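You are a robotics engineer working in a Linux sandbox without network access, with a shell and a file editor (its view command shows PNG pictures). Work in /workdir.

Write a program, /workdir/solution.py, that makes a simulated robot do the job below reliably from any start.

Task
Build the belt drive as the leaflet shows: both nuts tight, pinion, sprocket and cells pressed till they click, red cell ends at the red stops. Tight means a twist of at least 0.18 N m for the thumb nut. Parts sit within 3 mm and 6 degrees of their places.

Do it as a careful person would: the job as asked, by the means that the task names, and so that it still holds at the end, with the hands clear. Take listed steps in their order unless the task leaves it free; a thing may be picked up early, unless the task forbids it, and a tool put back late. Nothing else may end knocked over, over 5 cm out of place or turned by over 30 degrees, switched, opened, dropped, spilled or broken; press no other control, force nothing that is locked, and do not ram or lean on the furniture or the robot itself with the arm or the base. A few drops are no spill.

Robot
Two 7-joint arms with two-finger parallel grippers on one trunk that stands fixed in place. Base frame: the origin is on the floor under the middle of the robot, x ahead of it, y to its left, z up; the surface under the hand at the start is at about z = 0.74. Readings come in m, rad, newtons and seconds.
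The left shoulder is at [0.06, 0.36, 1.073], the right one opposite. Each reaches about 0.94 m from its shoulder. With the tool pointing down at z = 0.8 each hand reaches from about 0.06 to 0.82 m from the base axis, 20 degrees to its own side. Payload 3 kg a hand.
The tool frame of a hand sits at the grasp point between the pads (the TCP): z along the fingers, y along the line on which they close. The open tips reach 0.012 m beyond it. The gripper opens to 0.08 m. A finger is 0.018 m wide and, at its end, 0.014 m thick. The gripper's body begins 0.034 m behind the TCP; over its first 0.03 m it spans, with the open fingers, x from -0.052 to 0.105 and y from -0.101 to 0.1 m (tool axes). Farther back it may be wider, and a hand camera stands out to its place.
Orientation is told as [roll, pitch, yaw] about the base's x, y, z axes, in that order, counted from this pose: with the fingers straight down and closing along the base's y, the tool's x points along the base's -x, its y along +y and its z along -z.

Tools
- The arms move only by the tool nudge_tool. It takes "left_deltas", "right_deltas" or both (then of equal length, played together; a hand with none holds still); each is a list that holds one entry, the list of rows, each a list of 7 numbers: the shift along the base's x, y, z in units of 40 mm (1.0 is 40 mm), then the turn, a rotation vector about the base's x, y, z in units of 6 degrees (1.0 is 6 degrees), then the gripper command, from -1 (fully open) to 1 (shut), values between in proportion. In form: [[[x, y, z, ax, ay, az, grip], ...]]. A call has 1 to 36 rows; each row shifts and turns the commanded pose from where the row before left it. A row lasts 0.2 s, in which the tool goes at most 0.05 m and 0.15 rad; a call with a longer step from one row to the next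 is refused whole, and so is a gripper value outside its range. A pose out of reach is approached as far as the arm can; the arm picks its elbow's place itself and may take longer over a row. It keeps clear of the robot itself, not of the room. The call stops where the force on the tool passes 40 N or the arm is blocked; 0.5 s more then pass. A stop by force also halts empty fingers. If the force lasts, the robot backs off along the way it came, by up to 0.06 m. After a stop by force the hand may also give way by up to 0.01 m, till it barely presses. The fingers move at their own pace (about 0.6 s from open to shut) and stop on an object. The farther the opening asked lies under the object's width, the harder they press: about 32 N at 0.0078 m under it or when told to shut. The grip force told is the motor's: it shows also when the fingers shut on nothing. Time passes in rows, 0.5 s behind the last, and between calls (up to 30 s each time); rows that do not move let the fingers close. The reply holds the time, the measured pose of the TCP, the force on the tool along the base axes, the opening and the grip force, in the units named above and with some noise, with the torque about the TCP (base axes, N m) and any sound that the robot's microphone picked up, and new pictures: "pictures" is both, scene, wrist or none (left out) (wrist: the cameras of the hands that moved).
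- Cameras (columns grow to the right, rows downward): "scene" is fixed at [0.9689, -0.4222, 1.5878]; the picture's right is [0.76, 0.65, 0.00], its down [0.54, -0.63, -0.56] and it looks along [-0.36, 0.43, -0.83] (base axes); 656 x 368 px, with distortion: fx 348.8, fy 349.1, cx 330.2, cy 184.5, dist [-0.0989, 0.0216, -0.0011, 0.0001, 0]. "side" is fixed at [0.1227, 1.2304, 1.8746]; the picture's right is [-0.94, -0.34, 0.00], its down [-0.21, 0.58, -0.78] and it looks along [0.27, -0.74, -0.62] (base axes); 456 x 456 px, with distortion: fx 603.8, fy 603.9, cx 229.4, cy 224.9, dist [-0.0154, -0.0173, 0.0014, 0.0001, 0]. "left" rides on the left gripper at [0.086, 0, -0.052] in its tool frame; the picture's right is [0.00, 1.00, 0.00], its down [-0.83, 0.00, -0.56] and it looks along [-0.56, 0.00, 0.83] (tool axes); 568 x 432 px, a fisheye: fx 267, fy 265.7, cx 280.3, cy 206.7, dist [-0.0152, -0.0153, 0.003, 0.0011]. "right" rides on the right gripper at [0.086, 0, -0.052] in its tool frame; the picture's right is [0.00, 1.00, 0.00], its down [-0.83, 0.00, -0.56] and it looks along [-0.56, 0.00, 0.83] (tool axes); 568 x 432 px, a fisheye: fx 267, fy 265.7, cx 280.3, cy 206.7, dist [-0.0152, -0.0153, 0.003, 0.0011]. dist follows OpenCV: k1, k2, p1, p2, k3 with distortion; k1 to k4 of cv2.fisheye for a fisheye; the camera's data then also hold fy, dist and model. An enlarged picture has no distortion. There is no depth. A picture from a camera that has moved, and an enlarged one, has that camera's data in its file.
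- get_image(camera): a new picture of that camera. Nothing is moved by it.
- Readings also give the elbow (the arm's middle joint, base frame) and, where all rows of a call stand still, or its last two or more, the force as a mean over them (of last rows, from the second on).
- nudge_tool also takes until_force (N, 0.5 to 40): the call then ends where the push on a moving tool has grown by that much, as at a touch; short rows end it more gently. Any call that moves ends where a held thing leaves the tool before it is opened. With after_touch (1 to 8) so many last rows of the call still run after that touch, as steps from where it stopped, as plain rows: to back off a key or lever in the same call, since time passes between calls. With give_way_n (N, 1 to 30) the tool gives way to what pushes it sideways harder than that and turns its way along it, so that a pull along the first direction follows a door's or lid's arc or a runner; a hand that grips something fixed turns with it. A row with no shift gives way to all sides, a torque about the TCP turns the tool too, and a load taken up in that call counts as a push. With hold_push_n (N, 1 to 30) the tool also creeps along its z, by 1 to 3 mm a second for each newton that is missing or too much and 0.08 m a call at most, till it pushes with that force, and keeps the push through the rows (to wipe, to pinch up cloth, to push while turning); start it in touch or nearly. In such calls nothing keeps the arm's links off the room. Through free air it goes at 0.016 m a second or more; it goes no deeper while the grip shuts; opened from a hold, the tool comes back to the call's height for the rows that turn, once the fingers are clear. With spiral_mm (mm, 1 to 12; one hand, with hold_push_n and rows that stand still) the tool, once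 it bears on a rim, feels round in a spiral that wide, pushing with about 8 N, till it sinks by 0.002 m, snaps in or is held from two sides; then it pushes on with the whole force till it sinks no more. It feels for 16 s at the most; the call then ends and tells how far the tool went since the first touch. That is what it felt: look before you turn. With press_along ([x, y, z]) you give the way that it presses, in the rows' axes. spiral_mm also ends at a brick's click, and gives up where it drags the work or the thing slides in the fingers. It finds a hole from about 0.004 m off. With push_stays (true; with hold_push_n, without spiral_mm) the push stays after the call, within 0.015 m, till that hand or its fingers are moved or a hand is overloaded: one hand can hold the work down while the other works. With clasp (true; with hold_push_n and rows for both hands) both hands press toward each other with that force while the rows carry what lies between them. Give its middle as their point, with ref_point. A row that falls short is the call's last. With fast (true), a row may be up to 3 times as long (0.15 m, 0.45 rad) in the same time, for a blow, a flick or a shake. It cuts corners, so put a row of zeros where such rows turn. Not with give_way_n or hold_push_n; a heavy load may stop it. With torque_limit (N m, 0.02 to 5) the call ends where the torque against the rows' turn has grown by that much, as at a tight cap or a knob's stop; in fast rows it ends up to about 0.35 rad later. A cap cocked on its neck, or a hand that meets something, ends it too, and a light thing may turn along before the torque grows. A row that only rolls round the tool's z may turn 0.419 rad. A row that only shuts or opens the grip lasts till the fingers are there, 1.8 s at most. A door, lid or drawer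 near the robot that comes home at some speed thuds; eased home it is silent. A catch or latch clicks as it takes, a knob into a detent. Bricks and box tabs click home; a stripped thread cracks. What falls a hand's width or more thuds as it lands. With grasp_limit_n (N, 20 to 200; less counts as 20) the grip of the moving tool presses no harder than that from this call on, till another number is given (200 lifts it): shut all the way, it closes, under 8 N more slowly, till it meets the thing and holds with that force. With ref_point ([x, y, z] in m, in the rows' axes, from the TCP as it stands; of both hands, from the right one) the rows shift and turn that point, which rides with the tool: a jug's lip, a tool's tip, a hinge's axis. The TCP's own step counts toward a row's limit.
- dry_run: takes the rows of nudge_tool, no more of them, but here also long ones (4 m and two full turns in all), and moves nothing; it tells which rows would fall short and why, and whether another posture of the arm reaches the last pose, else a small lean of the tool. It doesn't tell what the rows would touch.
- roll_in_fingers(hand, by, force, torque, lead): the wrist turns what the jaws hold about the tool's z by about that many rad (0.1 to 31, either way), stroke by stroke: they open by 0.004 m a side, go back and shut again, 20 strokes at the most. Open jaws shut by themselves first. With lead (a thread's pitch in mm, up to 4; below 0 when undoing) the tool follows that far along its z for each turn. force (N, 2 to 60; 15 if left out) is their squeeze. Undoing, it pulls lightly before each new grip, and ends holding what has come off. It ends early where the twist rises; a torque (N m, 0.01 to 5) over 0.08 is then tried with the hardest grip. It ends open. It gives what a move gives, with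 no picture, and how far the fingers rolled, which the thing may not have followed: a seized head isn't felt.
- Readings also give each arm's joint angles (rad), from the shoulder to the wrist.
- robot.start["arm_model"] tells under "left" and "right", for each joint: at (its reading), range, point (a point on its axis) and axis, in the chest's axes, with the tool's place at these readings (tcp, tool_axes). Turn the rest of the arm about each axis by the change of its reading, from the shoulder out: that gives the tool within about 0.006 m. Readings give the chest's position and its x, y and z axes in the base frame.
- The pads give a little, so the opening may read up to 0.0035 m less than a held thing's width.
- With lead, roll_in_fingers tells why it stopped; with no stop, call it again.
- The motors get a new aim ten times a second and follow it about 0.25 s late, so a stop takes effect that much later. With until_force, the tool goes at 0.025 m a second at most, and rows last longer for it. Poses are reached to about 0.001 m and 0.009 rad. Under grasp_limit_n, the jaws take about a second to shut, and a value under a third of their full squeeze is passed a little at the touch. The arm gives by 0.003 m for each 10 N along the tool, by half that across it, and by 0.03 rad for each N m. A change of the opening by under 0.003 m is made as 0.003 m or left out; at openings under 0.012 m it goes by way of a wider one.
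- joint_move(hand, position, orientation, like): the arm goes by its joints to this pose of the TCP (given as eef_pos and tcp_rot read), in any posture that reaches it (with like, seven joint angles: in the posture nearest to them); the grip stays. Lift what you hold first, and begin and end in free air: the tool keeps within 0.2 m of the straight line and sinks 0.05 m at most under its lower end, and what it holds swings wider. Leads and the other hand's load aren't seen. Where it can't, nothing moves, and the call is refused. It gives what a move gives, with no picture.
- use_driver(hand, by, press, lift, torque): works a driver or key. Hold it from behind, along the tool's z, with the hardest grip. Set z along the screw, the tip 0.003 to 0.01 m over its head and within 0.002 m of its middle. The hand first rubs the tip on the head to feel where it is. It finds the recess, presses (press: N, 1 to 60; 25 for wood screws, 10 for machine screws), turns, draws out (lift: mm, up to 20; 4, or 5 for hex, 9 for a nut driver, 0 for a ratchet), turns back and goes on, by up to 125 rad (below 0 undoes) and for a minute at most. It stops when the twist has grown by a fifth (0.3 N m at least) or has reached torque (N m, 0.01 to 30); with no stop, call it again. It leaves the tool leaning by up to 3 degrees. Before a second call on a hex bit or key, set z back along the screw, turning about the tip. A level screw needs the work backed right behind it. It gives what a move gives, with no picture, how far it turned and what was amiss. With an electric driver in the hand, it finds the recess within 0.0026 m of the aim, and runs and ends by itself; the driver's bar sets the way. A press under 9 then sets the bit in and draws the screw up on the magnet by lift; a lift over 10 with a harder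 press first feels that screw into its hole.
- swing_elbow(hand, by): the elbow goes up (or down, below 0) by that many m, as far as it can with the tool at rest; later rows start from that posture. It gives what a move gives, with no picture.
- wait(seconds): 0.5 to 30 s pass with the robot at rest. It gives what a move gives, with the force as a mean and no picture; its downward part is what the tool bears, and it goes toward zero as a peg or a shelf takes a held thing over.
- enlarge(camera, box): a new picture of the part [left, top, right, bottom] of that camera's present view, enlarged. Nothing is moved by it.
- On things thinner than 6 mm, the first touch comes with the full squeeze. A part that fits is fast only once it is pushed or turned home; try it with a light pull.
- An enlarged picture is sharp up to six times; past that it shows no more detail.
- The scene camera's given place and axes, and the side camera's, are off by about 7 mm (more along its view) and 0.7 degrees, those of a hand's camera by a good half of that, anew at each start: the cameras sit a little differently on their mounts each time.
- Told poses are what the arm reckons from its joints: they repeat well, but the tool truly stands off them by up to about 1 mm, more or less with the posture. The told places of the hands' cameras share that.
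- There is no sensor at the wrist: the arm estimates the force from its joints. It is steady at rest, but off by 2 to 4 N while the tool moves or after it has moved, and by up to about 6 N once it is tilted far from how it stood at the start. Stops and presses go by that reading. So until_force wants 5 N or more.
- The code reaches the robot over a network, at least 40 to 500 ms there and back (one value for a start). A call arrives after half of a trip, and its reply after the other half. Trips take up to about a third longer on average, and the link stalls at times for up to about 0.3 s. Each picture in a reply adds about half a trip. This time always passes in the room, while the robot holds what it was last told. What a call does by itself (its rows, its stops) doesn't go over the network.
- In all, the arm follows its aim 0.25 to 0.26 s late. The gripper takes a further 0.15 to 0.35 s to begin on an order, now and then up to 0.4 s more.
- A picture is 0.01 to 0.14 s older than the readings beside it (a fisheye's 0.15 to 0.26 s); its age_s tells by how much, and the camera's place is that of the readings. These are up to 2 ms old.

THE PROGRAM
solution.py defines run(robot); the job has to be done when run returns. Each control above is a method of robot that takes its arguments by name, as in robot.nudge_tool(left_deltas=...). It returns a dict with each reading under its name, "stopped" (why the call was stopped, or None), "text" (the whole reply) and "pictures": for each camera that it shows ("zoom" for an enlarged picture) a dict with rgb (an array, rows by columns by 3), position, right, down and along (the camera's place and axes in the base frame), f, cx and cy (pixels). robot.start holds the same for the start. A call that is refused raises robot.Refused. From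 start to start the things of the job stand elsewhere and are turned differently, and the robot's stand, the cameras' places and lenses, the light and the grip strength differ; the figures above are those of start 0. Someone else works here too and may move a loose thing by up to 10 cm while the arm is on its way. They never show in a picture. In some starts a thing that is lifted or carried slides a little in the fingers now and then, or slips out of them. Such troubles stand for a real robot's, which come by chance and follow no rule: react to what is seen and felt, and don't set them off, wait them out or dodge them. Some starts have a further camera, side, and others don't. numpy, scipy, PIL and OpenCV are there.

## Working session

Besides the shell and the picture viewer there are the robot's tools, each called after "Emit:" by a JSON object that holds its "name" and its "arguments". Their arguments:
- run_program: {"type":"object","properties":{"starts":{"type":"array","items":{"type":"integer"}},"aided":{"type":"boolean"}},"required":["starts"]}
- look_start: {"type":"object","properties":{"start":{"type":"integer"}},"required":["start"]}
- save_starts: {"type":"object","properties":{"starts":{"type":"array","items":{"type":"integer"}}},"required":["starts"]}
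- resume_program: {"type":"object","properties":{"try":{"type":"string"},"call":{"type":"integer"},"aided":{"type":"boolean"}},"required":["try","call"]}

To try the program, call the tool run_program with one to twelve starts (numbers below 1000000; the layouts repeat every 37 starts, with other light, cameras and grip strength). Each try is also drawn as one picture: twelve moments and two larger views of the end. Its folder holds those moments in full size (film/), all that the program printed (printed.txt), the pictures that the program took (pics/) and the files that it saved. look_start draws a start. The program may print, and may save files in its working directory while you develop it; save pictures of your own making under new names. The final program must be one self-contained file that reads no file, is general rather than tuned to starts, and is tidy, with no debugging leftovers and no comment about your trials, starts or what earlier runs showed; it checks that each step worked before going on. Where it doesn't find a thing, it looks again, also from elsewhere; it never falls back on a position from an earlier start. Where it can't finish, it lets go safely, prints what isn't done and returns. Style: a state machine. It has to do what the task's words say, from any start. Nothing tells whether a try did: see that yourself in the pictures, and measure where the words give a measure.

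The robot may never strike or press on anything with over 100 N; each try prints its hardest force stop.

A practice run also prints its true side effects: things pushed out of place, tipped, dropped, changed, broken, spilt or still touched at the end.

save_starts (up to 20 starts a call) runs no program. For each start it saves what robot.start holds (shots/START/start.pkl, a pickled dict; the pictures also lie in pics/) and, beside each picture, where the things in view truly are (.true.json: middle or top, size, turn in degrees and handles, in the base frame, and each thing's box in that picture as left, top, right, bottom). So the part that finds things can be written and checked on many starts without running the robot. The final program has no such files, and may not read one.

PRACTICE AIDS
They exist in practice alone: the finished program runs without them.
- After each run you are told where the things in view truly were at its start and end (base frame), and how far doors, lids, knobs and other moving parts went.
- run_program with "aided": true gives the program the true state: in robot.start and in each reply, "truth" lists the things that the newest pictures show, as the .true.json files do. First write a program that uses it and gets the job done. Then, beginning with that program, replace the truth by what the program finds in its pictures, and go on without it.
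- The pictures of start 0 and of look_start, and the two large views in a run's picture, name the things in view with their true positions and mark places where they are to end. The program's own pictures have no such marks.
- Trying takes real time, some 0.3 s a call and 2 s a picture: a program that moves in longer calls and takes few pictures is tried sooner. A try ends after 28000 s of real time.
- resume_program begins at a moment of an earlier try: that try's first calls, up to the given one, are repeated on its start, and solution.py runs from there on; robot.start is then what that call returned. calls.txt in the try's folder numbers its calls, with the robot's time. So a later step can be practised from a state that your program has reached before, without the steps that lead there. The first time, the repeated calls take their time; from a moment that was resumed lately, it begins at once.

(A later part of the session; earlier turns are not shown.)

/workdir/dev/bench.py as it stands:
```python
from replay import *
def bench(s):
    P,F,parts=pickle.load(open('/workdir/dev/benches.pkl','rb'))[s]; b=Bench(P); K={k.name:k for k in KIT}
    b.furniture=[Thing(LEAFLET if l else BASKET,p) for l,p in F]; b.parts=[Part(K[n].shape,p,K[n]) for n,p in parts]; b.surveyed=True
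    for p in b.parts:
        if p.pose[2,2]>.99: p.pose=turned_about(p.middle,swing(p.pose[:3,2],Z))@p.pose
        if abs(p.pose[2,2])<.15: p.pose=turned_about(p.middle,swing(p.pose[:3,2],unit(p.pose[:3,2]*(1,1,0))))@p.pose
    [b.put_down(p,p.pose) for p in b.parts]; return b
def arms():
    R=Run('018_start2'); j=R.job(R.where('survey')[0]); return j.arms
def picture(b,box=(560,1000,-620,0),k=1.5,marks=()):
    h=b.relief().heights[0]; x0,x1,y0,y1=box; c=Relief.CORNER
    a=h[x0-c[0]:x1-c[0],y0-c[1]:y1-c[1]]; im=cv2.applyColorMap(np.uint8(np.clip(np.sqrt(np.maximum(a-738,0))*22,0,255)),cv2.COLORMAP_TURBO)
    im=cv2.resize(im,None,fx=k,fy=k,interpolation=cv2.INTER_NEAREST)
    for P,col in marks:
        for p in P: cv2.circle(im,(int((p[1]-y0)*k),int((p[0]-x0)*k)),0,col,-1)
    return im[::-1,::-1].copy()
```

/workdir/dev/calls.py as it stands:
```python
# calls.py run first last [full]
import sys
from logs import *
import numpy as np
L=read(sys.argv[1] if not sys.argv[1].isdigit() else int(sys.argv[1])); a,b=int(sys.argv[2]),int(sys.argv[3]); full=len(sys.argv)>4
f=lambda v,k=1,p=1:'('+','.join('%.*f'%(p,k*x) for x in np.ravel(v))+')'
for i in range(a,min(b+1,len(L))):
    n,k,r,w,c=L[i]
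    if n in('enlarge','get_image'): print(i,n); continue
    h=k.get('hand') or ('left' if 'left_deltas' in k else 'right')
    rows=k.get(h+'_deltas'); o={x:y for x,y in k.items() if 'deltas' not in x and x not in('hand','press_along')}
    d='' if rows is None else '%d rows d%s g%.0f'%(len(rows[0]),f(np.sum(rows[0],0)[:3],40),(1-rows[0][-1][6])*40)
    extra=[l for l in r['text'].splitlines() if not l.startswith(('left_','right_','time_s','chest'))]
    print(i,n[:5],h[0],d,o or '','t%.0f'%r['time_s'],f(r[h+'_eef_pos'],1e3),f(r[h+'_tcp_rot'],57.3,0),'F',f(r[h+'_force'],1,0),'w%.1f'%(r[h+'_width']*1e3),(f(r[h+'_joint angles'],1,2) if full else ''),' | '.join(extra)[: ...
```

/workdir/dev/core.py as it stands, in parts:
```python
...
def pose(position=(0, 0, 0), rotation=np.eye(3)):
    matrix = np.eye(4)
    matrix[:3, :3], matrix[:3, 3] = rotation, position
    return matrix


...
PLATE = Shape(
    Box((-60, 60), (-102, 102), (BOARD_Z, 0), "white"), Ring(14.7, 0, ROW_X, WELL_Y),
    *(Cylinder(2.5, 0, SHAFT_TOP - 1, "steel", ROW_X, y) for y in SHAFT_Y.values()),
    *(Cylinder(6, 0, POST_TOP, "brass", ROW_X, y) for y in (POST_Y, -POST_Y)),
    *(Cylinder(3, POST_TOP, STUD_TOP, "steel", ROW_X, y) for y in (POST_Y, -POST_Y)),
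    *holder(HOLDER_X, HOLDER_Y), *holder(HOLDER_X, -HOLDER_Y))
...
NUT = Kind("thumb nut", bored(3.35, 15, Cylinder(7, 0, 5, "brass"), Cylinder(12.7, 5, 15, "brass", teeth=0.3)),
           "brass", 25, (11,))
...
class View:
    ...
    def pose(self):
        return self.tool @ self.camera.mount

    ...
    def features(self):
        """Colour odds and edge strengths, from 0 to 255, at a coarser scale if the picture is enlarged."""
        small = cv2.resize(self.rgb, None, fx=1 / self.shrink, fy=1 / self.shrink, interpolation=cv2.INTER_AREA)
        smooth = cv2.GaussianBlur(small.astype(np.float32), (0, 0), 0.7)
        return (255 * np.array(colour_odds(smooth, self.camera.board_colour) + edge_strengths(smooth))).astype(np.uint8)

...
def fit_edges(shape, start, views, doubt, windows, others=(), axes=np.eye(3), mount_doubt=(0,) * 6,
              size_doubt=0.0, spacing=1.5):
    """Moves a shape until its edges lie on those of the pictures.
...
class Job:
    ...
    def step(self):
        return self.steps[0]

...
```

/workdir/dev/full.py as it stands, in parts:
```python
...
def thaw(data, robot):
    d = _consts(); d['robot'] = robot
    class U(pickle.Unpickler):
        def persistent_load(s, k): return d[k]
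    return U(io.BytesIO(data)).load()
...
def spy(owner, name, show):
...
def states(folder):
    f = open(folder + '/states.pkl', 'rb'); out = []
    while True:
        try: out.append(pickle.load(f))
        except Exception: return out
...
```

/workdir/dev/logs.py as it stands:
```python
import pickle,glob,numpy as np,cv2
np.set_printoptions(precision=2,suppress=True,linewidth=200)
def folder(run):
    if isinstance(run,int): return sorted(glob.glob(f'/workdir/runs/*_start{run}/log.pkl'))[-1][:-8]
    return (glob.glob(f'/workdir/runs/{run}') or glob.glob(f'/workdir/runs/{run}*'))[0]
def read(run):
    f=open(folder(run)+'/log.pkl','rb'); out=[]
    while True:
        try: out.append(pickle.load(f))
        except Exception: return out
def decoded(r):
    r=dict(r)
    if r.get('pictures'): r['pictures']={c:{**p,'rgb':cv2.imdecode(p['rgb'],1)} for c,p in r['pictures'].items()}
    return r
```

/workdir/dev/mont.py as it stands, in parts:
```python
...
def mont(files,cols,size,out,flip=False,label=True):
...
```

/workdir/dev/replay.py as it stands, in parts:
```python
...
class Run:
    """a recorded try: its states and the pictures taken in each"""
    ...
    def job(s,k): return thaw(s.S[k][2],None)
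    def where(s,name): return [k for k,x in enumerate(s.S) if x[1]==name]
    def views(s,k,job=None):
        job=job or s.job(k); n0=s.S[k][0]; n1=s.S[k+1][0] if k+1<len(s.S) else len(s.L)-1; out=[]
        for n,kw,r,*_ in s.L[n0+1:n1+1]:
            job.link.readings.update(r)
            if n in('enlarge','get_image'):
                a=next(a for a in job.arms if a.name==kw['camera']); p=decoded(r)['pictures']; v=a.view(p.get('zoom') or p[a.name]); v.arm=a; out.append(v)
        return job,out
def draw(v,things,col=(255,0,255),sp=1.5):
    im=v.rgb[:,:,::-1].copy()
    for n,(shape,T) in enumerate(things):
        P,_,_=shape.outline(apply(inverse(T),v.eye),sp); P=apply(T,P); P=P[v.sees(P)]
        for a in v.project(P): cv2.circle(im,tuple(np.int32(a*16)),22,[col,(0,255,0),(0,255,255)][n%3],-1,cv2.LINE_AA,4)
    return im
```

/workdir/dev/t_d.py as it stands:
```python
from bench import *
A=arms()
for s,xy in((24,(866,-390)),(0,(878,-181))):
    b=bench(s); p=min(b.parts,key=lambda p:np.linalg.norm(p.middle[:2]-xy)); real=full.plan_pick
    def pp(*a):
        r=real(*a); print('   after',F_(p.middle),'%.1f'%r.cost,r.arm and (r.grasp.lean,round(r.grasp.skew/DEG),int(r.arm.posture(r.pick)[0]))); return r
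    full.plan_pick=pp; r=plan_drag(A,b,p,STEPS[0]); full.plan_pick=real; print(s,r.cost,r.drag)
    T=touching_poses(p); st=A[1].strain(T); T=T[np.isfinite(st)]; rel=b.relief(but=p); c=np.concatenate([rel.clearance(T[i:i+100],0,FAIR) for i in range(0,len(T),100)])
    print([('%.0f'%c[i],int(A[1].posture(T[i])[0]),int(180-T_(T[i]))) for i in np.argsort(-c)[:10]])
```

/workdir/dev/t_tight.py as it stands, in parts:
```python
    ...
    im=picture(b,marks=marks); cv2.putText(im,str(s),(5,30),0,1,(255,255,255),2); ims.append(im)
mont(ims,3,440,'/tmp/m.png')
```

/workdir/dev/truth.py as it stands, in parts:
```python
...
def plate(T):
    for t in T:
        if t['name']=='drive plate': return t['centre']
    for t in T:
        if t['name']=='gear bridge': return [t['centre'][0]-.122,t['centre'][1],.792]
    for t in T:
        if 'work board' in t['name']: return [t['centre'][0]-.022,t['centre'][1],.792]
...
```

```bash
cd /workdir/runs; grep -n "" 023_start164/spy.txt | grep -A200 "Done: put the bridge" | cut -c1-190 | head -75; echo ====184;  grep -n "" 023_start184/spy.txt | grep -A22 "Done: press the pinion" | cut -c1-170; echo ====177;  grep -n "" 023_start177/spy.txt | grep -A42 "Done: press the second" | cut -c1-170
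```

```text
194:Done: put the bridge on.
195:[495] choose_part t799
196:      plan left cost 1.0 lean 0 skew 0 tilt 2 st 659
197:[495] inspect t799
198:      seen thumb nut 0.89 at (137.3,192.6,-3.2) tilt 0.0 moved (-0.6,1.2,1.1)
199:      plan left cost 0.0 lean 0 skew 0 tilt 0 st 665
200:[499] pick_up t808
201:[504] aim t816
202:      in hand 0.91 (0.1,0.6,0.1) rot(-0.0,-0.0,0.0)
203:      seat (1.5,0.5,-2.3) rot(0.0,0.0,0.2)
204:[510] insert t820
205:      touch, off by (0.3,0.0,8.2)
206:      push 10 {'spiral_mm': 3} z 846.7 clicks 3 stopped in row 5 (left hand): it sank and bears again, or is held from two sides; the commanded pose is now the measured one
207:Trouble in 'insert': the thumb nut does not go on.
208:[518] recover t833
209:[519] aim t834
210:      in hand 0.92 (0.1,-0.0,0.1) rot(-0.0,-0.0,0.0)
211:      seat (0.6,1.0,-3.4) rot(0.0,0.0,0.6)
212:[525] insert t837
213:      touch, off by (-0.2,0.3,8.3)
214:      push 10 {'spiral_mm': 3} z 846.2 clicks 3 stopped in row 5 (left hand): it sank and bears again, or is held from two sides; the commanded pose is now the measured one
215:Trouble in 'insert': the thumb nut does not go on.
216:[536] recover t850
217:[540] aim t854
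218:      in hand 0.64 (-5.5,0.2,9.5) rot(-0.6,-2.2,-0.0)
219:[551] set_down t861
220:Trouble in 'set_down': the left arm was stopped: stopped in row 7 (left hand): the held thing left the tool; the commanded pose is now the measured one.
221:[552] recover t864
222:[554] search_for_part t866
223:      missing []
224:[560] choose_part t872
225:      plan left cost 1.0 lean 0 skew 0 tilt 2 st 562
226:[560] inspect t872
227:      seen thumb nut 0.05 at (54.6,220.9,8.4) tilt 112.1 moved (10.8,8.2,12.6)
228:The thumb nut is no longer where it was.
229:[564] search_for_part t880
230:      missing ['thumb nut']
231:[570] choose_part t888
232:      plan left cost 1.0 lean 0 skew 0 tilt 3 st 494
233:[570] inspect t888
234:      seen thumb nut 0.93 at (-24.9,214.9,-3.5) tilt 0.0 moved (1.7,0.0,0.6)
235:      plan left cost 0.0 lean 0 skew 0 tilt 0 st 503
236:[574] pick_up t902
237:[584] aim t915
238:      in hand 0.90 (0.2,0.5,0.2) rot(0.1,-0.1,0.0)
239:      seat (0.0,0.0,0.0) rot(0.0,0.0,0.0)
240:[590] insert t919
241:[600] tighten t930
242:      roll (683.3,131.2,841.8) fingers rolled: 1.571 ed: the grip shut on nothing [('(619.0,179.0,845.0)', -107.0, 3)]
243:[604] verify t954
244:      seated? 0.05 (0.2,-1.5,-0.8) rot(0.0,0.0,0.0)
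245:The thumb nut is not on its seat.
246:[609] search_for_part t961
247:      missing ['thumb nut', 'thumb nut']
248:[615] choose_part t966
249:[615] search_for_part t966
250:      straighten left (-0.1,0.3,-0.1,1.8,0.0,1.0,-0.2)
251:      missing ['thumb nut', 'thumb nut']
252:[645] choose_part t1015
253:[645] search_for_part t1015
254:      missing ['thumb nut', 'thumb nut']
255:[667] choose_part t1056
256:[667] search_for_part t1056
257:      missing ['thumb nut', 'thumb nut']
258:[697] choose_part t1116
259:[697] search_for_part t1116
260:      straighten right (-0.0,0.3,-0.0,1.9,0.0,1.0,-0.1)
261:      missing ['thumb nut', 'thumb nut']
262:[720] choose_part t1158
263:[720] search_for_part t1158
264:      straighten left (-0.1,0.3,-0.1,1.8,0.0,1.0,-0.2)
265:      missing ['thumb nut', 'thumb nut']
266:[751] choose_part t1218
267:[751] search_for_part t1218
268:The thumb nut is not to be found.
====184
81:Done: press the pinion on.
82:[243] choose_part t464
83:      plan left cost 2.8 lean 0 skew 0 tilt 1 st 483
84:[243] inspect t464
85:      seen white bush 0.91 at (-38.3,262.6,1.8) tilt 0.0 moved (1.5,0.7,0.8)
86:      plan left cost 1.8 lean 0 skew 0 tilt 0 st 483
87:[247] pick_up t473
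88:[254] aim t486
89:      in hand 0.51 (-0.3,0.4,-0.3) rot(0.4,0.4,0.0)
90:      seat (0.5,0.1,-0.4) rot(0.0,0.0,-0.1)
91:[260] insert t492
92:[271] release t511
93:[273] verify t514
94:      seated? 0.28 (0.4,0.0,1.2) rot(0.0,0.0,0.0)
95:The white bush is not on its seat.
96:[278] search_for_part t523
97:      missing ['white bush']
98:[284] choose_part t532
99:[284] search_for_part t532
100:      straighten left (-0.1,0.3,-0.0,1.8,0.0,1.0,-0.2)
101:      missing ['white bush']
102:[314] choose_part t592
103:[314] search_for_part t592
====177
57:Done: press the second cell in.
58:[171] choose_part t327
59:      plan left cost 17.9 lean -45 skew 0 tilt 45 st 432
60:[171] inspect t327
61:      seen motor 0.57 at (-165.6,78.4,-7.9) tilt 90.0 moved (1.3,0.3,-0.9)
62:      plan left cost 17.9 lean -45 skew 0 tilt 45 st 432
63:[176] pick_up t347
64:[183] aim t367
65:[183] set_down t367
66:[191] choose_part t384
67:      plan left cost 2.5 lean 0 skew 0 tilt 0 st 495
68:[191] inspect t384
69:Trouble in 'inspect': the left arm did not reach its goal.
70:[195] recover t390
71:Trouble in 'recover': the left arm did not reach its goal.
72:[203] recover t401
73:Trouble in 'recover': the left arm did not reach its goal.
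74:[212] recover t413
75:Trouble in 'recover': the left arm did not reach its goal.
76:[221] recover t423
77:Trouble in 'recover': the left arm did not reach its goal.
78:[230] recover t434
79:Trouble in 'recover': the left arm did not reach its goal.
80:[239] recover t445
81:Trouble in 'recover': the left arm did not reach its goal.
82:[248] recover t456
83:Trouble in 'recover': the left arm did not reach its goal.
84:[257] recover t467
85:Trouble in 'recover': the left arm did not reach its goal.
86:[266] recover t477
87:Trouble in 'recover': the left arm did not reach its goal.
88:[275] recover t489
89:Trouble in 'recover': the left arm did not reach its goal.
90:[284] recover t499
91:Trouble in 'recover': the left arm did not reach its goal.
92:[293] recover t509
93:Trouble in 'recover': the left arm did not reach its goal.
94:[302] recover t519
95:Trouble in 'recover': the left arm did not reach its goal.
96:[311] recover t529
97:Trouble in 'recover': the left arm did not reach its goal.
98:[320] recover t539
99:Trouble in 'recover': the left arm did not reach its goal.
```

```bash
cd /workdir/dev; ls ../runs/023_start148/pics; cat mont.py; cat > /tmp/t.py <<'EOF'
from replay import *
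R=Run('023_start148'); job,V=R.views(0)
print(len(V)); 
for v in V: print(np.median(v.rgb[200:300,200:400].reshape(-1,3),axis=0))
cv2.imwrite('/tmp/m.png',np.vstack([np.hstack([v.rgb[:,:,::-1] for v in V[:2]]),np.hstack([np.repeat(v.features[0][...,None],3,2) for v in V[:2]])]))
EOF
cp /tmp/t.py t_d.py; python3 t_d.py
```

```text
000_left.json
000_left.png
000_right.json
000_right.png
000_scene.json
000_scene.png
000_side.json
000_side.png
001_left.json
001_left.png
002_right.json
002_right.png
004_left.json
004_left.png
006_right.json
006_right.png
009_left.json
009_left.png
011_right.json
011_right.png
013_left.json
013_left.png
016_right.json
016_right.png
import sys,cv2,numpy as np
def mont(files,cols,size,out,flip=False,label=True):
    ims=[]
    for f in files:
        i=cv2.imread(f) if isinstance(f,str) else f
        if flip: i=i[::-1,::-1]
        s=size/max(i.shape[:2]); i=cv2.resize(i,None,fx=s,fy=s,interpolation=cv2.INTER_AREA if s<1 else cv2.INTER_CUBIC)
        if label and isinstance(f,str): cv2.putText(i,f.split('/')[-1][:-4],(3,14),0,0.5,(0,255,0),1)
        ims.append(i)
    H=max(i.shape[0] for i in ims); W=max(i.shape[1] for i in ims)
    rows=-(-len(ims)//cols); M=np.zeros((rows*H,cols*W,3),np.uint8)
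    for k,i in enumerate(ims): M[k//cols*H:k//cols*H+i.shape[0],k%cols*W:k%cols*W+i.shape[1]]=i
    cv2.imwrite(out,M)
if __name__=='__main__':
    mont(sys.argv[4:],int(sys.argv[2]),int(sys.argv[3]),sys.argv[1])
6
[57. 65. 56.]
[97. 69. 50.]
[126. 109.  76.]
[136.  94.  56.]
[56. 58. 50.]
[89. 63. 46.]
```

View /tmp/m.png

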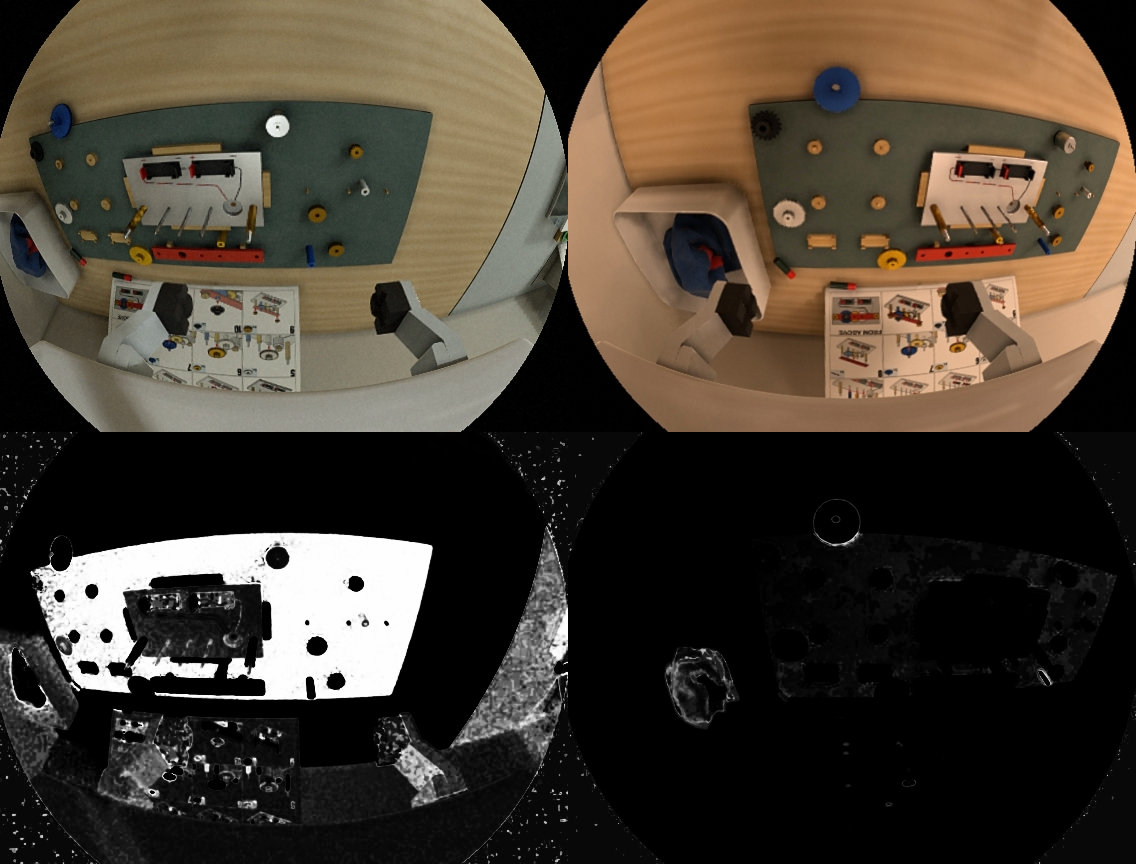

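```bash
cd /workdir/dev; cat logs.py; cat > t_d.py <<'EOF'
from replay import *
import glob
rows=[]
for d in sorted(glob.glob('/workdir/runs/02[0-3]_*')+glob.glob('/workdir/runs/01[89]_*')):
    try: S=states(d)
    except Exception as e: continue
    k=[x for x in S if x[1]=='choose_part']
    if not k and 'start148' not in d: continue
    try: job=thaw((k[0] if k else S[0])[2],None)
    except Exception as e: print(d,e); continue
    for a in job.arms:
        fs=sorted(glob.glob(d+'/pics/00[0-9]_%s.png'%a.name))
        if not fs: continue
        im=cv2.imread(fs[-1])[:,:,::-1]
        g=np.median(im[400:425,200:370].reshape(-1,3),axis=0); b=a.camera.board_colour
        L=lambda c:np.log([c[0]/c[1],c[2]/c[1],c[1]])
        rows.append([*L(b+6),*(L(b+6)-L(g+6))])
        if 'start148' in d: print(g,b,rows.pop())
rows=np.array(rows); print(len(rows)); print(rows.mean(0).round(3),rows.std(0).round(3),rows.min(0).round(2),rows.max(0).round(2),sep='\n')
EOF
python3 t_d.py
```

```text
import pickle,glob,numpy as np,cv2
np.set_printoptions(precision=2,suppress=True,linewidth=200)
def folder(run):
    if isinstance(run,int): return sorted(glob.glob(f'/workdir/runs/*_start{run}/log.pkl'))[-1][:-8]
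    return (glob.glob(f'/workdir/runs/{run}') or glob.glob(f'/workdir/runs/{run}*'))[0]
def read(run):
    f=open(folder(run)+'/log.pkl','rb'); out=[]
    while True:
        try: out.append(pickle.load(f))
        except Exception: return out
def decoded(r):
    r=dict(r)
    if r.get('pictures'): r['pictures']={c:{**p,'rgb':cv2.imdecode(p['rgb'],1)} for c,p in r['pictures'].items()}
    return r
[148. 148. 139.] [78. 86. 74.] [np.float64(-0.09097177820572676), np.float64(-0.13976194237515874), np.float64(4.5217885770490405), np.float64(-0.09097177820572676), np.float64(-0.07954308238210402), np.float64(-0.515164025364589)]
[138. 103.  77.] [78. 86. 74.] [np.float64(-0.09097177820572676), np.float64(-0.13976194237515874), np.float64(4.5217885770490405), np.float64(-0.36943719555258375), np.float64(0.13274533205738706), np.float64(-0.16955930518010298)]
94
[-0.06 -0.15  4.5  -0.15 -0.01 -0.35]
[0.04 0.05 0.16 0.02 0.04 0.22]
[-0.18 -0.25  4.08 -0.22 -0.1  -0.9 ]
[ 0.01 -0.06  4.87 -0.09  0.11  0.26]
```

```bash
cd /workdir/dev; python3 calls.py 023_start164 505 552 | cut -c1-330; grep -B8 -A12 "does not go on" ../runs/023_start175/spy.txt | cut -c1-200
```

```text
505 nudge l 12 rows d(-118.6,-159.2,104.8) g0  t819 (675.8,76.8,885.0) (-0,0,-8) F (1,-0,0) w24.2  left joints allow a turn about the tool's z of: [4.363, -2.269] | stops so far: 1, the hardest at 40 N
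506 enlarge
507 enlarge
508 nudge l 4 rows d(7.9,54.2,-20.1) g0  t820 (684.1,131.3,865.7) (-0,-0,-8) F (-1,-0,0) w24.2  left joints allow a turn about the tool's z of: [4.363, -2.269] | stops so far: 1, the hardest at 40 N
509 enlarge
510 enlarge
511 nudge l 2 rows d(1.1,-0.4,-7.7) g0  t822 (685.0,130.5,858.1) (0,-0,-7) F (-2,0,1) w24.2  left joints allow a turn about the tool's z of: [4.363, -2.269] | stops so far: 1, the hardest at 40 N
512 nudge l 3 rows d(0.2,0.4,-3.3) g0 {'until_force': 7} t824 (684.7,130.6,854.6) (-0,0,-7) F (-1,0,0) w24.2  left joints allow a turn about the tool's z of: [4.363, -2.269] | stops so far: 1, the hardest at 40 N
513 nudge l 1 rows d(0.5,0.3,0.2) g0  t824 (685.9,130.9,854.2) (0,-0,-7) F (-1,0,0) w24.2  left joints allow a turn about the tool's z of: [4.363, -2.269] | stops so far: 1, the hardest at 40 N
514 nudge l 2 rows d(-0.7,-0.0,0.6) g0  t825 (684.6,130.9,855.4) (-0,-0,-7) F (-1,0,-1) w24.2  left joints allow a turn about the tool's z of: [4.363, -2.269] | stops so far: 1, the hardest at 40 N
515 nudge l 2 rows d(0.6,-0.0,-0.6) g0  t826 (685.1,131.1,855.0) (0,0,-7) F (-1,0,-0) w24.2  left joints allow a turn about the tool's z of: [4.363, -2.269] | stops so far: 1, the hardest at 40 N
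516 nudge l 1 rows d(0.1,-0.2,-0.2) g0  t827 (685.4,130.7,854.4) (-0,-0,-8) F (-1,0,-1) w24.2  left joints allow a turn about the tool's z of: [4.363, -2.269] | stops so far: 1, the hardest at 40 N
517 nudge l 10 rows d(-0.2,0.2,-8.6) g0 {'until_force': 7} t829 (685.5,130.9,854.0) (-0,-0,-8) F (-1,0,0) w24.2  left joints allow a turn about the tool's z of: [4.363, -2.269] | stops so far: 1, the hardest at 40 N | stopped in row 6 (left hand): the force on the tool changed by as much as was asked; the commanded pose now lies
518 nudge l 5 rows d(0.0,0.0,0.0) g0 {'hold_push_n': 10, 'spiral_mm': 3} t833 (682.7,131.2,846.7) (0,-0,-8) F (-1,0,2) w24.2  left joints allow a turn about the tool's z of: [4.363, -2.269] | the left tool went since the first touch: [-0.0032, 0.0005, -0.007] | stops so far: 1, the hardest at 40 N | stopped in row 5 (left hand):
519 nudge l 3 rows d(0.0,0.0,11.4) g0  t834 (682.7,131.3,858.5) (0,-0,-8) F (-1,1,-1) w24.2  left joints allow a turn about the tool's z of: [4.363, -2.269] | stops so far: 1, the hardest at 40 N
520 nudge l 4 rows d(-6.2,-55.4,26.5) g0  t836 (676.6,75.9,884.0) (0,-0,-8) F (-0,-0,-2) w24.2  left joints allow a turn about the tool's z of: [4.363, -2.269] | stops so far: 1, the hardest at 40 N
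521 enlarge
522 enlarge
523 nudge l 4 rows d(7.1,54.5,-19.0) g0  t837 (684.0,130.3,865.6) (-0,0,-8) F (-1,0,0) w24.2  left joints allow a turn about the tool's z of: [4.363, -2.269] | stops so far: 1, the hardest at 40 N
524 enlarge
525 enlarge
526 nudge l 2 rows d(0.4,1.1,-7.4) g0  t839 (684.1,131.7,857.8) (0,-0,-7) F (-0,1,1) w24.2  left joints allow a turn about the tool's z of: [4.363, -2.269] | stops so far: 1, the hardest at 40 N
527 nudge l 1 rows d(0.3,-0.3,0.4) g0  t840 (685.2,131.2,858.1) (-0,0,-7) F (0,1,0) w24.2  left joints allow a turn about the tool's z of: [4.363, -2.269] | stops so far: 1, the hardest at 40 N
528 nudge l 1 rows d(-0.8,0.2,0.1) g0  t841 (683.6,131.3,858.6) (0,-0,-7) F (0,0,0) w24.2  left joints allow a turn about the tool's z of: [4.363, -2.269] | stops so far: 1, the hardest at 40 N
529 nudge l 1 rows d(0.8,0.1,-0.4) g0  t842 (684.3,130.8,858.4) (-0,0,-7) F (0,-0,0) w24.2  left joints allow a turn about the tool's z of: [4.363, -2.269] | stops so far: 1, the hardest at 40 N
530 nudge l 3 rows d(0.1,0.6,-4.6) g0 {'until_force': 7} t843 (684.2,132.2,854.1) (0,-0,-7) F (-0,-0,1) w24.2  left joints allow a turn about the tool's z of: [4.363, -2.269] | stops so far: 1, the hardest at 40 N
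531 nudge l 2 rows d(0.2,-0.8,-0.3) g0  t844 (684.8,131.1,854.1) (-0,0,-7) F (0,0,1) w24.2  left joints allow a turn about the tool's z of: [4.363, -2.269] | stops so far: 1, the hardest at 40 N
532 nudge l 1 rows d(-0.4,0.3,-0.3) g0  t844 (684.7,131.0,854.1) (0,-0,-7) F (-0,0,2) w24.2  left joints allow a turn about the tool's z of: [4.363, -2.269] | stops so far: 1, the hardest at 40 N
533 nudge l 1 rows d(-0.3,0.4,-0.3) g0  t845 (684.6,131.4,854.0) (-0,0,-7) F (-1,-1,4) w24.2  left joints allow a turn about the tool's z of: [4.363, -2.269] | stops so far: 1, the hardest at 40 N
534 nudge l 1 rows d(-0.2,-0.0,-0.2) g0  t846 (684.5,131.4,854.1) (-0,-0,-7) F (-0,-1,3) w24.2  left joints allow a turn about the tool's z of: [4.363, -2.269] | stops so far: 1, the hardest at 40 N
535 nudge l 10 rows d(-0.1,-0.0,-9.3) g0 {'until_force': 7} t848 (684.2,131.7,853.1) (0,-0,-7) F (-0,-1,0) w24.2  left joints allow a turn about the tool's z of: [4.363, -2.269] | stops so far: 1, the hardest at 40 N | stopped in row 6 (left hand): the force on the tool changed by as much as was asked; the commanded pose now lie
536 nudge l 5 rows d(0.0,0.0,0.0) g0 {'hold_push_n': 10, 'spiral_mm': 3} t850 (683.5,131.7,846.2) (0,-1,-7) F (-1,-1,3) w24.0  left joints allow a turn about the tool's z of: [4.363, -2.269] | the left tool went since the first touch: [-0.0009, 0.0002, -0.0062] | stops so far: 1, the hardest at 40 N | stopped in row 5 (left hand
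537 nudge l 3 rows d(0.0,0.0,12.0) g0  t851 (682.3,130.1,852.4) (0,-0,-7) F (-1,-6,-12) w24.0  left joints allow a turn about the tool's z of: [4.363, -2.269] | stops so far: 1, the hardest at 40 N
538 nudge l 2 rows d(1.2,1.6,5.8) g0  t852 (684.3,133.0,860.1) (0,-0,-7) F (-3,-3,-9) w24.0  left joints allow a turn about the tool's z of: [4.363, -2.269] | stops so far: 1, the hardest at 40 N
539 nudge l 1 rows d(-0.8,-1.3,-1.9) g0  t853 (684.6,133.2,859.8) (-0,-1,-7) F (-1,1,-8) w24.0  left joints allow a turn about the tool's z of: [4.363, -2.269] | stops so far: 1, the hardest at 40 N
540 nudge l 1 rows d(-1.1,-1.5,-1.6) g0  t854 (684.5,133.0,860.0) (0,-1,-7) F (1,3,-6) w24.0  left joints allow a turn about the tool's z of: [4.363, -2.269] | stops so far: 1, the hardest at 40 N
541 nudge l 4 rows d(-7.9,-57.1,25.2) g0  t855 (677.7,79.5,886.4) (0,0,-7) F (-2,13,1) w24.3  left joints allow a turn about the tool's z of: [4.363, -2.269] | stops so far: 1, the hardest at 40 N
542 nudge l 1 rows d(-1.1,-3.6,-1.2) g0  t856 (677.9,78.8,887.6) (0,0,-7) F (-3,19,5) w24.3  left joints allow a turn about the tool's z of: [4.363, -2.269] | stops so far: 1, the hardest at 40 N
543 nudge l 1 rows d(-1.3,-2.9,-2.4) g0  t857 (677.9,78.7,887.7) (0,0,-8) F (0,22,8) w24.3  left joints allow a turn about the tool's z of: [4.363, -2.269] | stops so far: 1, the hardest at 40 N
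544 nudge l 1 rows d(-1.3,-2.8,-2.5) g0  t858 (675.0,70.2,882.1) (-1,-0,-8) F (2,12,3) w24.3  left joints allow a turn about the tool's z of: [4.363, -2.269] | stops so far: 1, the hardest at 40 N
545 enlarge
546 enlarge
547 nudge l 4 rows d(8.8,60.2,-16.9) g0  t859 (677.9,121.2,861.5) (-1,0,-8) F (-4,-5,-7) w23.5  left joints allow a turn about the tool's z of: [4.363, -2.269] | stops so far: 1, the hardest at 40 N
548 nudge l 3 rows d(5.9,9.2,3.7) g0  t860 (683.2,130.2,863.7) (0,0,-8) F (-4,-6,-10) w23.5  left joints allow a turn about the tool's z of: [4.363, -2.269] | stops so far: 1, the hardest at 40 N
549 nudge l 1 rows d(0.6,0.2,1.5) g0  t861 (684.2,130.6,864.4) (0,0,-8) F (-4,-6,-12) w23.5  left joints allow a turn about the tool's z of: [4.363, -2.269] | stops so far: 1, the hardest at 40 N
550 enlarge
551 enlarge
552 nudge l 12 rows d(-111.1,71.9,-81.6) g0  t864 (583.1,201.6,870.5) (-1,1,-0) F (1,-1,0) w0.0  left joints allow a turn about the tool's z of: [4.538, -1.92] | stops so far: 1, the hardest at 40 N | stopped in row 7 (left hand): the held thing left the tool; the commanded pose is now the measured one
      plan left cost 0.0 lean 0 skew 0 tilt 0 st 577
[528] pick_up t1089
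[536] aim t1101
      in hand 0.90 (0.1,0.2,0.1) rot(0.0,-0.1,0.0)
      seat (1.3,0.3,-1.7) rot(0.0,0.0,-0.3)
[542] insert t1106
      touch, off by (0.3,-0.2,7.4)
      push 10 {'spiral_mm': 3} z 846.4 clicks 3 stopped in row 5 (left hand): it sank and bears again, or is held from two sides; the commanded pose is now the measured one
Trouble in 'insert': the thumb nut does not go on.
[553] recover t1121
[554] aim t1123
      in hand 0.91 (0.0,0.0,0.1) rot(0.1,-0.2,0.0)
      seat (-0.5,1.0,0.9) rot(0.0,0.0,-0.2)
[560] insert t1126
[571] tighten t1140
      roll (683.8,-44.8,843.9) fingers rolled: 14.992 [('(685.0,131.0,829.0)', -23.0, 0), ('(683.0,-45.0,833.0)', -80.0, 0)]
      roll (682.9,-44.6,840.7) fingers rolled: 14.992 [('(685.0,131.0,829.0)', -23.0, 0), ('(683.0,-45.0,831.0)', 141.0, 0)]
      roll (682.8,-45.4,839.5) fingers rolled: 7.714 rose to the torque asked for [('(685.0,131.0,829.0)', -23.0, 0), ('(683.0,-45.0,829.0)', 26.0, 0)]
[584] verify t1312
      seated? 0.88 (-0.7,-1.0,-0.3) rot(0.0,0.0,-0.1)
Done: tighten the second nut.
```

```bash
cd /workdir/dev; python3 calls.py 023_start164 1 505 | grep -n -m1 -B6 -A6 "stops so far: 1" | cut -c1-300; grep -A26 "Done: put the white bush" ../runs/023_start164/spy.txt | cut -c1-200; cat > t_d.py <<'EOF'
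import glob,re,numpy as np,collections
D=collections.defaultdict(list)
for f in sorted(glob.glob('/workdir/runs/02[23]_*/spy.txt')):
    cur=[]
    for l in open(f):
        m=re.match(r'\s+seat \(([^)]*)\)',l)
        if m: cur.append([float(x) for x in m[1].split(',')])
        if l.startswith('Done'): D[l.strip()]+=cur; cur=[]
for k,v in D.items(): v=np.array(v); print('%-35s'%k,len(v),v.mean(0).round(1),v.std(0).round(1),v.min(0),v.max(0))
EOF
python3 t_d.py
```

```text
120-120 nudge r 3 rows d(1.1,-1.7,-12.8) g22  t219 (483.2,-133.4,771.5) (-0,10,45) F (1,0,1) w22.4  right joints allow a turn about the tool's z of: [2.967, -4.014]
121-121 nudge r 8 rows d(-2.6,-2.2,-19.6) g22 {'until_force': 7} t221 (480.6,-135.1,753.3) (0,10,45) F (1,-1,2) w22.4  right joints allow a turn about the tool's z of: [2.967, -4.014]
122-122 nudge r 3 rows d(0.0,-0.5,-1.4) g22  t222 (480.6,-135.1,753.3) (0,10,45) F (-2,0,9) w22.4  right joints allow a turn about the tool's z of: [2.967, -4.014]
123-123 nudge r 3 rows d(0.0,-0.5,-1.4) g22  t224 (480.8,-135.3,753.4) (0,10,45) F (-4,-1,12) w22.1  right joints allow a turn about the tool's z of: [2.967, -4.014]
124-124 nudge r 3 rows d(-0.2,-0.3,-1.5) g22  t225 (481.0,-135.5,753.3) (0,10,45) F (-2,-1,15) w22.6  right joints allow a turn about the tool's z of: [2.967, -4.014]
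125-125 nudge r 3 rows d(-0.4,-0.1,-1.4) g22  t226 (480.9,-135.6,753.3) (0,10,45) F (-2,-2,18) w22.6  right joints allow a turn about the tool's z of: [2.967, -4.014]
126:126 nudge r 1 rows d(0.0,0.0,0.0) g0  t227 (481.8,-135.4,753.5) (0,10,45) F (2,0,-1) w13.1  right joints allow a turn about the tool's z of: [2.967, -4.014] | stops so far: 1, the hardest at 40 N | stopped in row 1 (right hand): the force on the tool passed its limit at 40 N (the readings are fr
127-127 nudge r 5 rows d(0.0,0.0,12.0) g0 {'until_force': 7} t228 (481.7,-135.2,765.2) (0,10,45) F (0,0,-2) w13.1  right joints allow a turn about the tool's z of: [2.967, -4.014] | stops so far: 1, the hardest at 40 N
128-128 nudge r 18 rows d(78.5,218.4,59.0) g0  t233 (560.0,83.2,823.8) (-15,10,88) F (-1,-1,2) w13.1  right joints allow a turn about the tool's z of: [3.316, -3.491] | stops so far: 1, the hardest at 40 N
129-129 enlarge
130-130 enlarge
131-131 nudge r 4 rows d(55.2,-0.0,-19.6) g0  t234 (615.3,83.4,804.0) (-15,9,87) F (-0,-1,-1) w13.1  right joints allow a turn about the tool's z of: [3.316, -3.316] | stops so far: 1, the hardest at 40 N
132-132 enlarge
Done: put the white bush on.
[267] choose_part t428
      PUSH (6.6,39.4,0.0)plan left cost 27.2 lean 0 skew 0 tilt 31 st 698
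[267] inspect t428
      seen yellow bush 0.92 at (185.2,-31.8,-14.6) tilt 90.0 moved (0.1,0.3,0.4)
      PUSH (7.0,39.4,0.0)plan left cost 26.4 lean 0 skew 0 tilt 31 st 698
[271] push_out t448
[279] search_for_part t465
      missing []
[285] choose_part t476
      plan left cost 11.4 lean -60 skew 0 tilt 31 st 681
[285] inspect t476
      seen yellow bush 0.96 at (191.1,4.3,-16.9) tilt 90.0 moved (0.2,0.2,-2.1)
      plan left cost 10.2 lean -60 skew 0 tilt 30 st 683
[290] pick_up t491
[296] aim t500
      in hand 0.93 (-0.2,0.5,-0.3) rot(-0.0,-0.4,0.0)
      seat (0.6,0.3,-0.4) rot(0.0,0.0,0.1)
[302] insert t507
      touch, off by (0.4,0.5,4.6)
      push 10 {'spiral_mm': 3} z 826.2 clicks 3 stopped in row 5 (left hand): it sank and bears again, or is held from two sides; the commanded pose is now the measured one
[307] release t519
[309] verify t522
      seated? 0.86 (-0.7,-1.2,-1.6) rot(0.0,0.0,0.0)
Done: put the yellow bush on.
[314] choose_part t531
      plan left cost 2.4 lean -10 skew 0 tilt 10 st 667
Done: put the bridge on.            10 [ 0.   0.1 -0.1] [0.7 0.7 0.3] [-1.4 -1.2 -0.7] [1.1 1.4 0.5]
Done: tighten the first nut.        9 [ 0.2 -0.  -0. ] [0.5 0.8 0.9] [-0.8 -1.5 -1.6] [1.1 1.2 1. ]
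Done: press the first cell in.      11 [ 0.1 -0.   0.3] [0.6 0.4 0.5] [-1.1 -0.6 -0.8] [1.1 0.7 1.4]
Done: press the second cell in.     9 [-0.2 -0.   0.1] [0.4 0.4 0.4] [-0.6 -0.5 -0.6] [0.7 0.7 0.7]
Done: set the motor in its well.    8 [ 0.4 -0.   0.1] [0.6 0.4 0.4] [-0.7 -0.4 -0.5] [1.1 0.7 1. ]
Done: press the pinion on.          8 [0.3 0.1 0.2] [0.4 0.4 0.3] [-0.3 -0.6 -0.4] [1.  0.8 0.8]
Done: put the white bush on.        7 [0.3 0.2 0.2] [0.6 0.4 0.5] [-0.7 -0.2 -0.9] [1.2 0.7 0.7]
Done: put the yellow bush on.       7 [0.3 0.1 0.3] [0.4 0.6 0.8] [-0.4 -0.7 -0.5] [0.6 1.1 1.5]
Done: put the blue bush on.         7 [0.3 0.5 0.3] [0.7 0.6 0.5] [-0.9 -0.2 -0.4] [1.4 1.3 1.3]
Done: put the white gear on.        7 [0.  0.1 0.4] [0.4 0.5 0.2] [-0.7 -0.5  0.1] [0.7 1.3 0.8]
Done: put the yellow gear on.       7 [-0.3  0.2  0. ] [0.3 0.4 0.6] [-0.8 -0.5 -1.2] [0.1 0.6 0.6]
Done: put the blue gear on.         7 [ 0.  -0.1  0.2] [0.4 0.3 0.8] [-0.7 -0.7 -1.3] [0.5 0.2 1.2]
Done: tighten the second nut.       7 [0.2 0.8 0. ] [0.7 0.8 0.9] [-0.6 -0.6 -1.7] [1.3 2.  0.9]
Done: press the sprocket on.        6 [-0.4 -0.5 -0.2] [0.3 0.6 0.6] [-0.6 -1.3 -0.6] [0.3 0.3 1. ]Traceback (most recent call last):
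  File "/workdir/dev/calls.py", line 14, in <module>
    print(i,n[:5],h[0],d,o or '','t%.0f'%r['time_s'],f(r[h+'_eef_pos'],1e3),f(r[h+'_tcp_rot'],57.3,0),'F',f(r[h+'_force'],1,0),'w%.1f'%(r[h+'_width']*1e3),(f(r[h+'_joint angles'],1,2) if full else ''),' | '.join(extra)[:420 if full else 260])
    ~~~~~^^^^^^^^^^^^^^^^^^^^^^^^^^^^^^^^^^^^^^^^^^^^^^^^^^^^^^^^^^^^^^^^^^^^^^^^^^^^^^^^^^^^^^^^^^^^^^^^^^^^^^^^^^^^^^^^^^^^^^^^^^^^^^^^^^^^^^^^^^^^^^^^^^^^^^^^^^^^^^^^^^^^^^^^^^^^^^^^^^^^^^^^^^^^^^^^^^^^^^^^^^^^^^^^^^^^^^^^^^^^^^^^^^^^^^^^^
BrokenPipeError: [Errno 32] Broken pipe
```

```bash
cd /workdir/dev; grep -h -B4 -A1 "spiral" ../runs/023_*/spy.txt | grep -v "^\[\|^--" | cut -c1-90 | paste - - - - - 2>/dev/null | sed 's/  */ /g' | cut -c1-260; cat > t_d.py <<'EOF'
from replay import *
ims=[]
for name,sel in (('023_start164',(-3,-2)),('023_start175',(-3,))):
  R=Run(name); ks=R.where('aim')
  for k in ks:
    job=R.job(k)
    if job.step.kind is not NUT: continue
    job,V=R.views(k,job); V=V[::2]; b=job.bench
    if not V: continue
    out=[]
    for dz in (1.5,0):
      for vs in (V,V[:1],V[1:]):
        fit=fit_edges(PLATE,b.plate,vs,(1.5,1.5,dz,0,0,.006),(3,2,1,.7,.7),b.parts); out.append(F_((fit.pose@job.step.seat-b.plate@job.step.seat)[:3,3])+'%.2f'%fit.support)
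    print(name,R.S[k][0],*out)
    if len(ims)<4: ims+=[draw(v,[(PLATE,b.plate)]) for v in V]
mont(ims[:2],2,750,'/tmp/m.png')
EOF
python3 t_d.py
```

```text
 in hand 0.94 (-0.3,0.1,-0.2) rot(0.4,0.4,-0.1)	 seat (0.6,0.3,-0.0) rot(0.0,0.0,-0.3)	 touch, off by (-0.5,-0.3,17.7)	 push 10 {'spiral_mm': 3} z 801.8 clicks 3 stopped in row 5 (left hand): it sank and 	 in hand 0.50 (0.1,0.1,0.1) rot(-0.0,0.1,-0.0)
 seat (0.7,1.3,0.6) rot(0.0,0.0,0.1)	 touch, off by (-1.0,0.9,5.7)	 push 10 {'spiral_mm': 3} z 808.3 clicks 3 stopped in row 5 (right hand): it sank and	 in hand 0.95 (-0.0,-0.3,-0.1) rot(0.2,0.2,0.5)	 seat (0.4,0.3,0.0) rot(0.0,0.0,0.0)
 touch, off by (-0.2,0.2,4.0)	 push 10 {'spiral_mm': 3} z 825.1 clicks 3 stopped in row 5 (left hand): it sank and 	 in hand 0.93 (-0.2,0.5,-0.3) rot(-0.0,-0.4,0.0)	 seat (0.6,0.3,-0.4) rot(0.0,0.0,0.1)	 touch, off by (0.4,0.5,4.6)
 push 10 {'spiral_mm': 3} z 826.2 clicks 3 stopped in row 5 (left hand): it sank and 	 in hand 0.91 (0.1,0.6,0.1) rot(-0.0,-0.0,0.0)	 seat (1.5,0.5,-2.3) rot(0.0,0.0,0.2)	 touch, off by (0.3,0.0,8.2)	 push 10 {'spiral_mm': 3} z 846.7 clicks 3 stopped in row 5 
Trouble in 'insert': the thumb nut does not go on.	 in hand 0.92 (0.1,-0.0,0.1) rot(-0.0,-0.0,0.0)	 seat (0.6,1.0,-3.4) rot(0.0,0.0,0.6)	 touch, off by (-0.2,0.3,8.3)	 push 10 {'spiral_mm': 3} z 846.2 clicks 3 stopped in row 5 (left hand): it sank and 
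Trouble in 'insert': the thumb nut does not go on.	 in hand 0.77 (0.3,-0.2,0.4) rot(0.0,0.3,-0.0)	 seat (-0.3,0.5,0.2) rot(0.0,0.0,-0.1)	 touch, off by (-0.2,-0.5,2.9)	 push 10 {'spiral_mm': 3} z 816.2 clicks 3 stopped in row 5 (right hand): it sank and
 in hand 0.54 (2.5,0.1,-1.3) rot(-0.3,4.0,0.1)	 seat (-0.3,-0.2,0.4) rot(0.0,0.0,-0.2)	 touch, off by (-0.1,0.7,5.3)	 push 10 {'spiral_mm': 3} z 808.7 clicks 3 stopped in row 5 (right hand): it sank and	 in hand 0.80 (0.1,0.0,0.1) rot(-0.0,0.3,0.0)
 seat (-0.5,-0.2,0.4) rot(0.0,0.0,-0.2)	 touch, off by (0.2,0.2,4.7)	 push 10 {'spiral_mm': 3} z 816.4 clicks 3 stopped in row 5 (right hand): it sank and	 in hand 0.93 (0.1,0.2,0.2) rot(0.1,-0.0,0.0)	 seat (1.1,0.3,-1.3) rot(0.0,0.0,0.1)
 touch, off by (-0.0,0.1,5.7)	 push 10 {'spiral_mm': 3} z 847.3 clicks 3 stopped in row 5 (left hand): it sank and 	 in hand 0.90 (0.1,0.2,0.1) rot(0.0,-0.1,0.0)	 seat (1.3,0.3,-1.7) rot(0.0,0.0,-0.3)	 touch, off by (0.3,-0.2,7.4)
 push 10 {'spiral_mm': 3} z 846.4 clicks 3 stopped in row 5 (left hand): it sank and 	Trouble in 'insert': the thumb nut does not go on.	 in hand 0.32 (0.2,-0.5,0.3) rot(0.1,0.1,-0.1)	 seat (0.1,0.5,0.7) rot(0.0,0.0,-0.2)	 touch, off by (0.2,0.5,1.6)
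 push 10 {'spiral_mm': 3} z 799.6 clicks 3 stopped in row 5 (left hand): it sank and 	 in hand 0.84 (0.0,-0.4,0.1) rot(0.1,0.1,-0.0)	 seat (-0.0,0.5,-0.2) rot(0.0,0.0,0.3)	 touch, off by (0.3,-0.1,5.8)	 push 10 {'spiral_mm': 3} z 816.2 clicks 3 stopped in row 
 in hand 0.81 (0.1,0.3,0.1) rot(-0.0,0.2,-0.0)	 seat (-0.2,0.6,-0.0) rot(0.0,0.0,-0.1)	 touch, off by (-0.5,-0.7,9.3)	 push 10 {'spiral_mm': 3} z 815.4 clicks 3 stopped in row 5 (right hand): it sank and	 in hand 0.92 (-0.0,0.4,-0.0) rot(0.1,0.0,0.0)
 seat (0.7,0.3,-0.1) rot(0.0,0.0,0.3)	 touch, off by (-0.0,0.3,4.7)	 push 10 {'spiral_mm': 3} z 846.8 clicks 3 stopped in row 5 (left hand): it sank and 		
023_start164 504 (1.5,0.5,-2.2)0.83 (0.7,0.1,-1.5)0.89 (0.8,0.6,-0.1)0.92 (1.0,0.4,0.0)0.77 (0.0,-0.2,0.0)0.92 (0.8,0.6,0.0)0.92
023_start164 519 (0.6,1.0,-3.4)0.83 (-0.1,0.6,-2.5)0.86 (-0.7,1.1,-0.6)0.87 (0.2,0.9,0.0)0.56 (-1.3,-0.0,0.0)0.87 (-1.0,1.1,0.0)0.89
023_start164 540 (1.8,-0.1,-2.1)0.11 (0.2,0.0,0.1)0.01 (1.6,-0.1,-1.9)0.19 (0.8,0.6,0.0)0.10 (1.0,-0.0,0.0)0.01 (0.7,0.7,0.0)0.16
023_start164 584 (0.4,0.1,0.6)0.11 (0.9,0.2,1.1)0.12 (0.8,0.5,0.7)0.09 (0.2,-0.1,0.0)0.10 (0.2,-0.3,0.0)0.12 (0.3,0.2,0.0)0.09
023_start175 489 (1.0,0.3,-1.3)0.89 (2.0,0.7,-2.6)0.88 (0.5,0.4,-0.4)0.91 (0.6,0.3,0.0)0.80 (0.5,0.1,0.0)0.89 (0.3,0.4,0.0)0.90
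023_start175 536 (1.3,0.3,-1.7)0.76 (0.8,0.8,-1.1)0.91 (2.2,-0.0,-1.9)0.87 (1.1,0.4,0.0)0.77 (0.3,1.4,0.0)0.92 (1.3,0.3,0.0)0.91
023_start175 554 (-0.5,1.0,0.9)0.87 (0.4,-0.2,-1.6)0.89 (1.5,0.4,-2.0)0.92 (-0.4,0.8,0.0)0.82 (-0.3,0.7,0.0)0.89 (0.4,0.8,0.0)0.90
```

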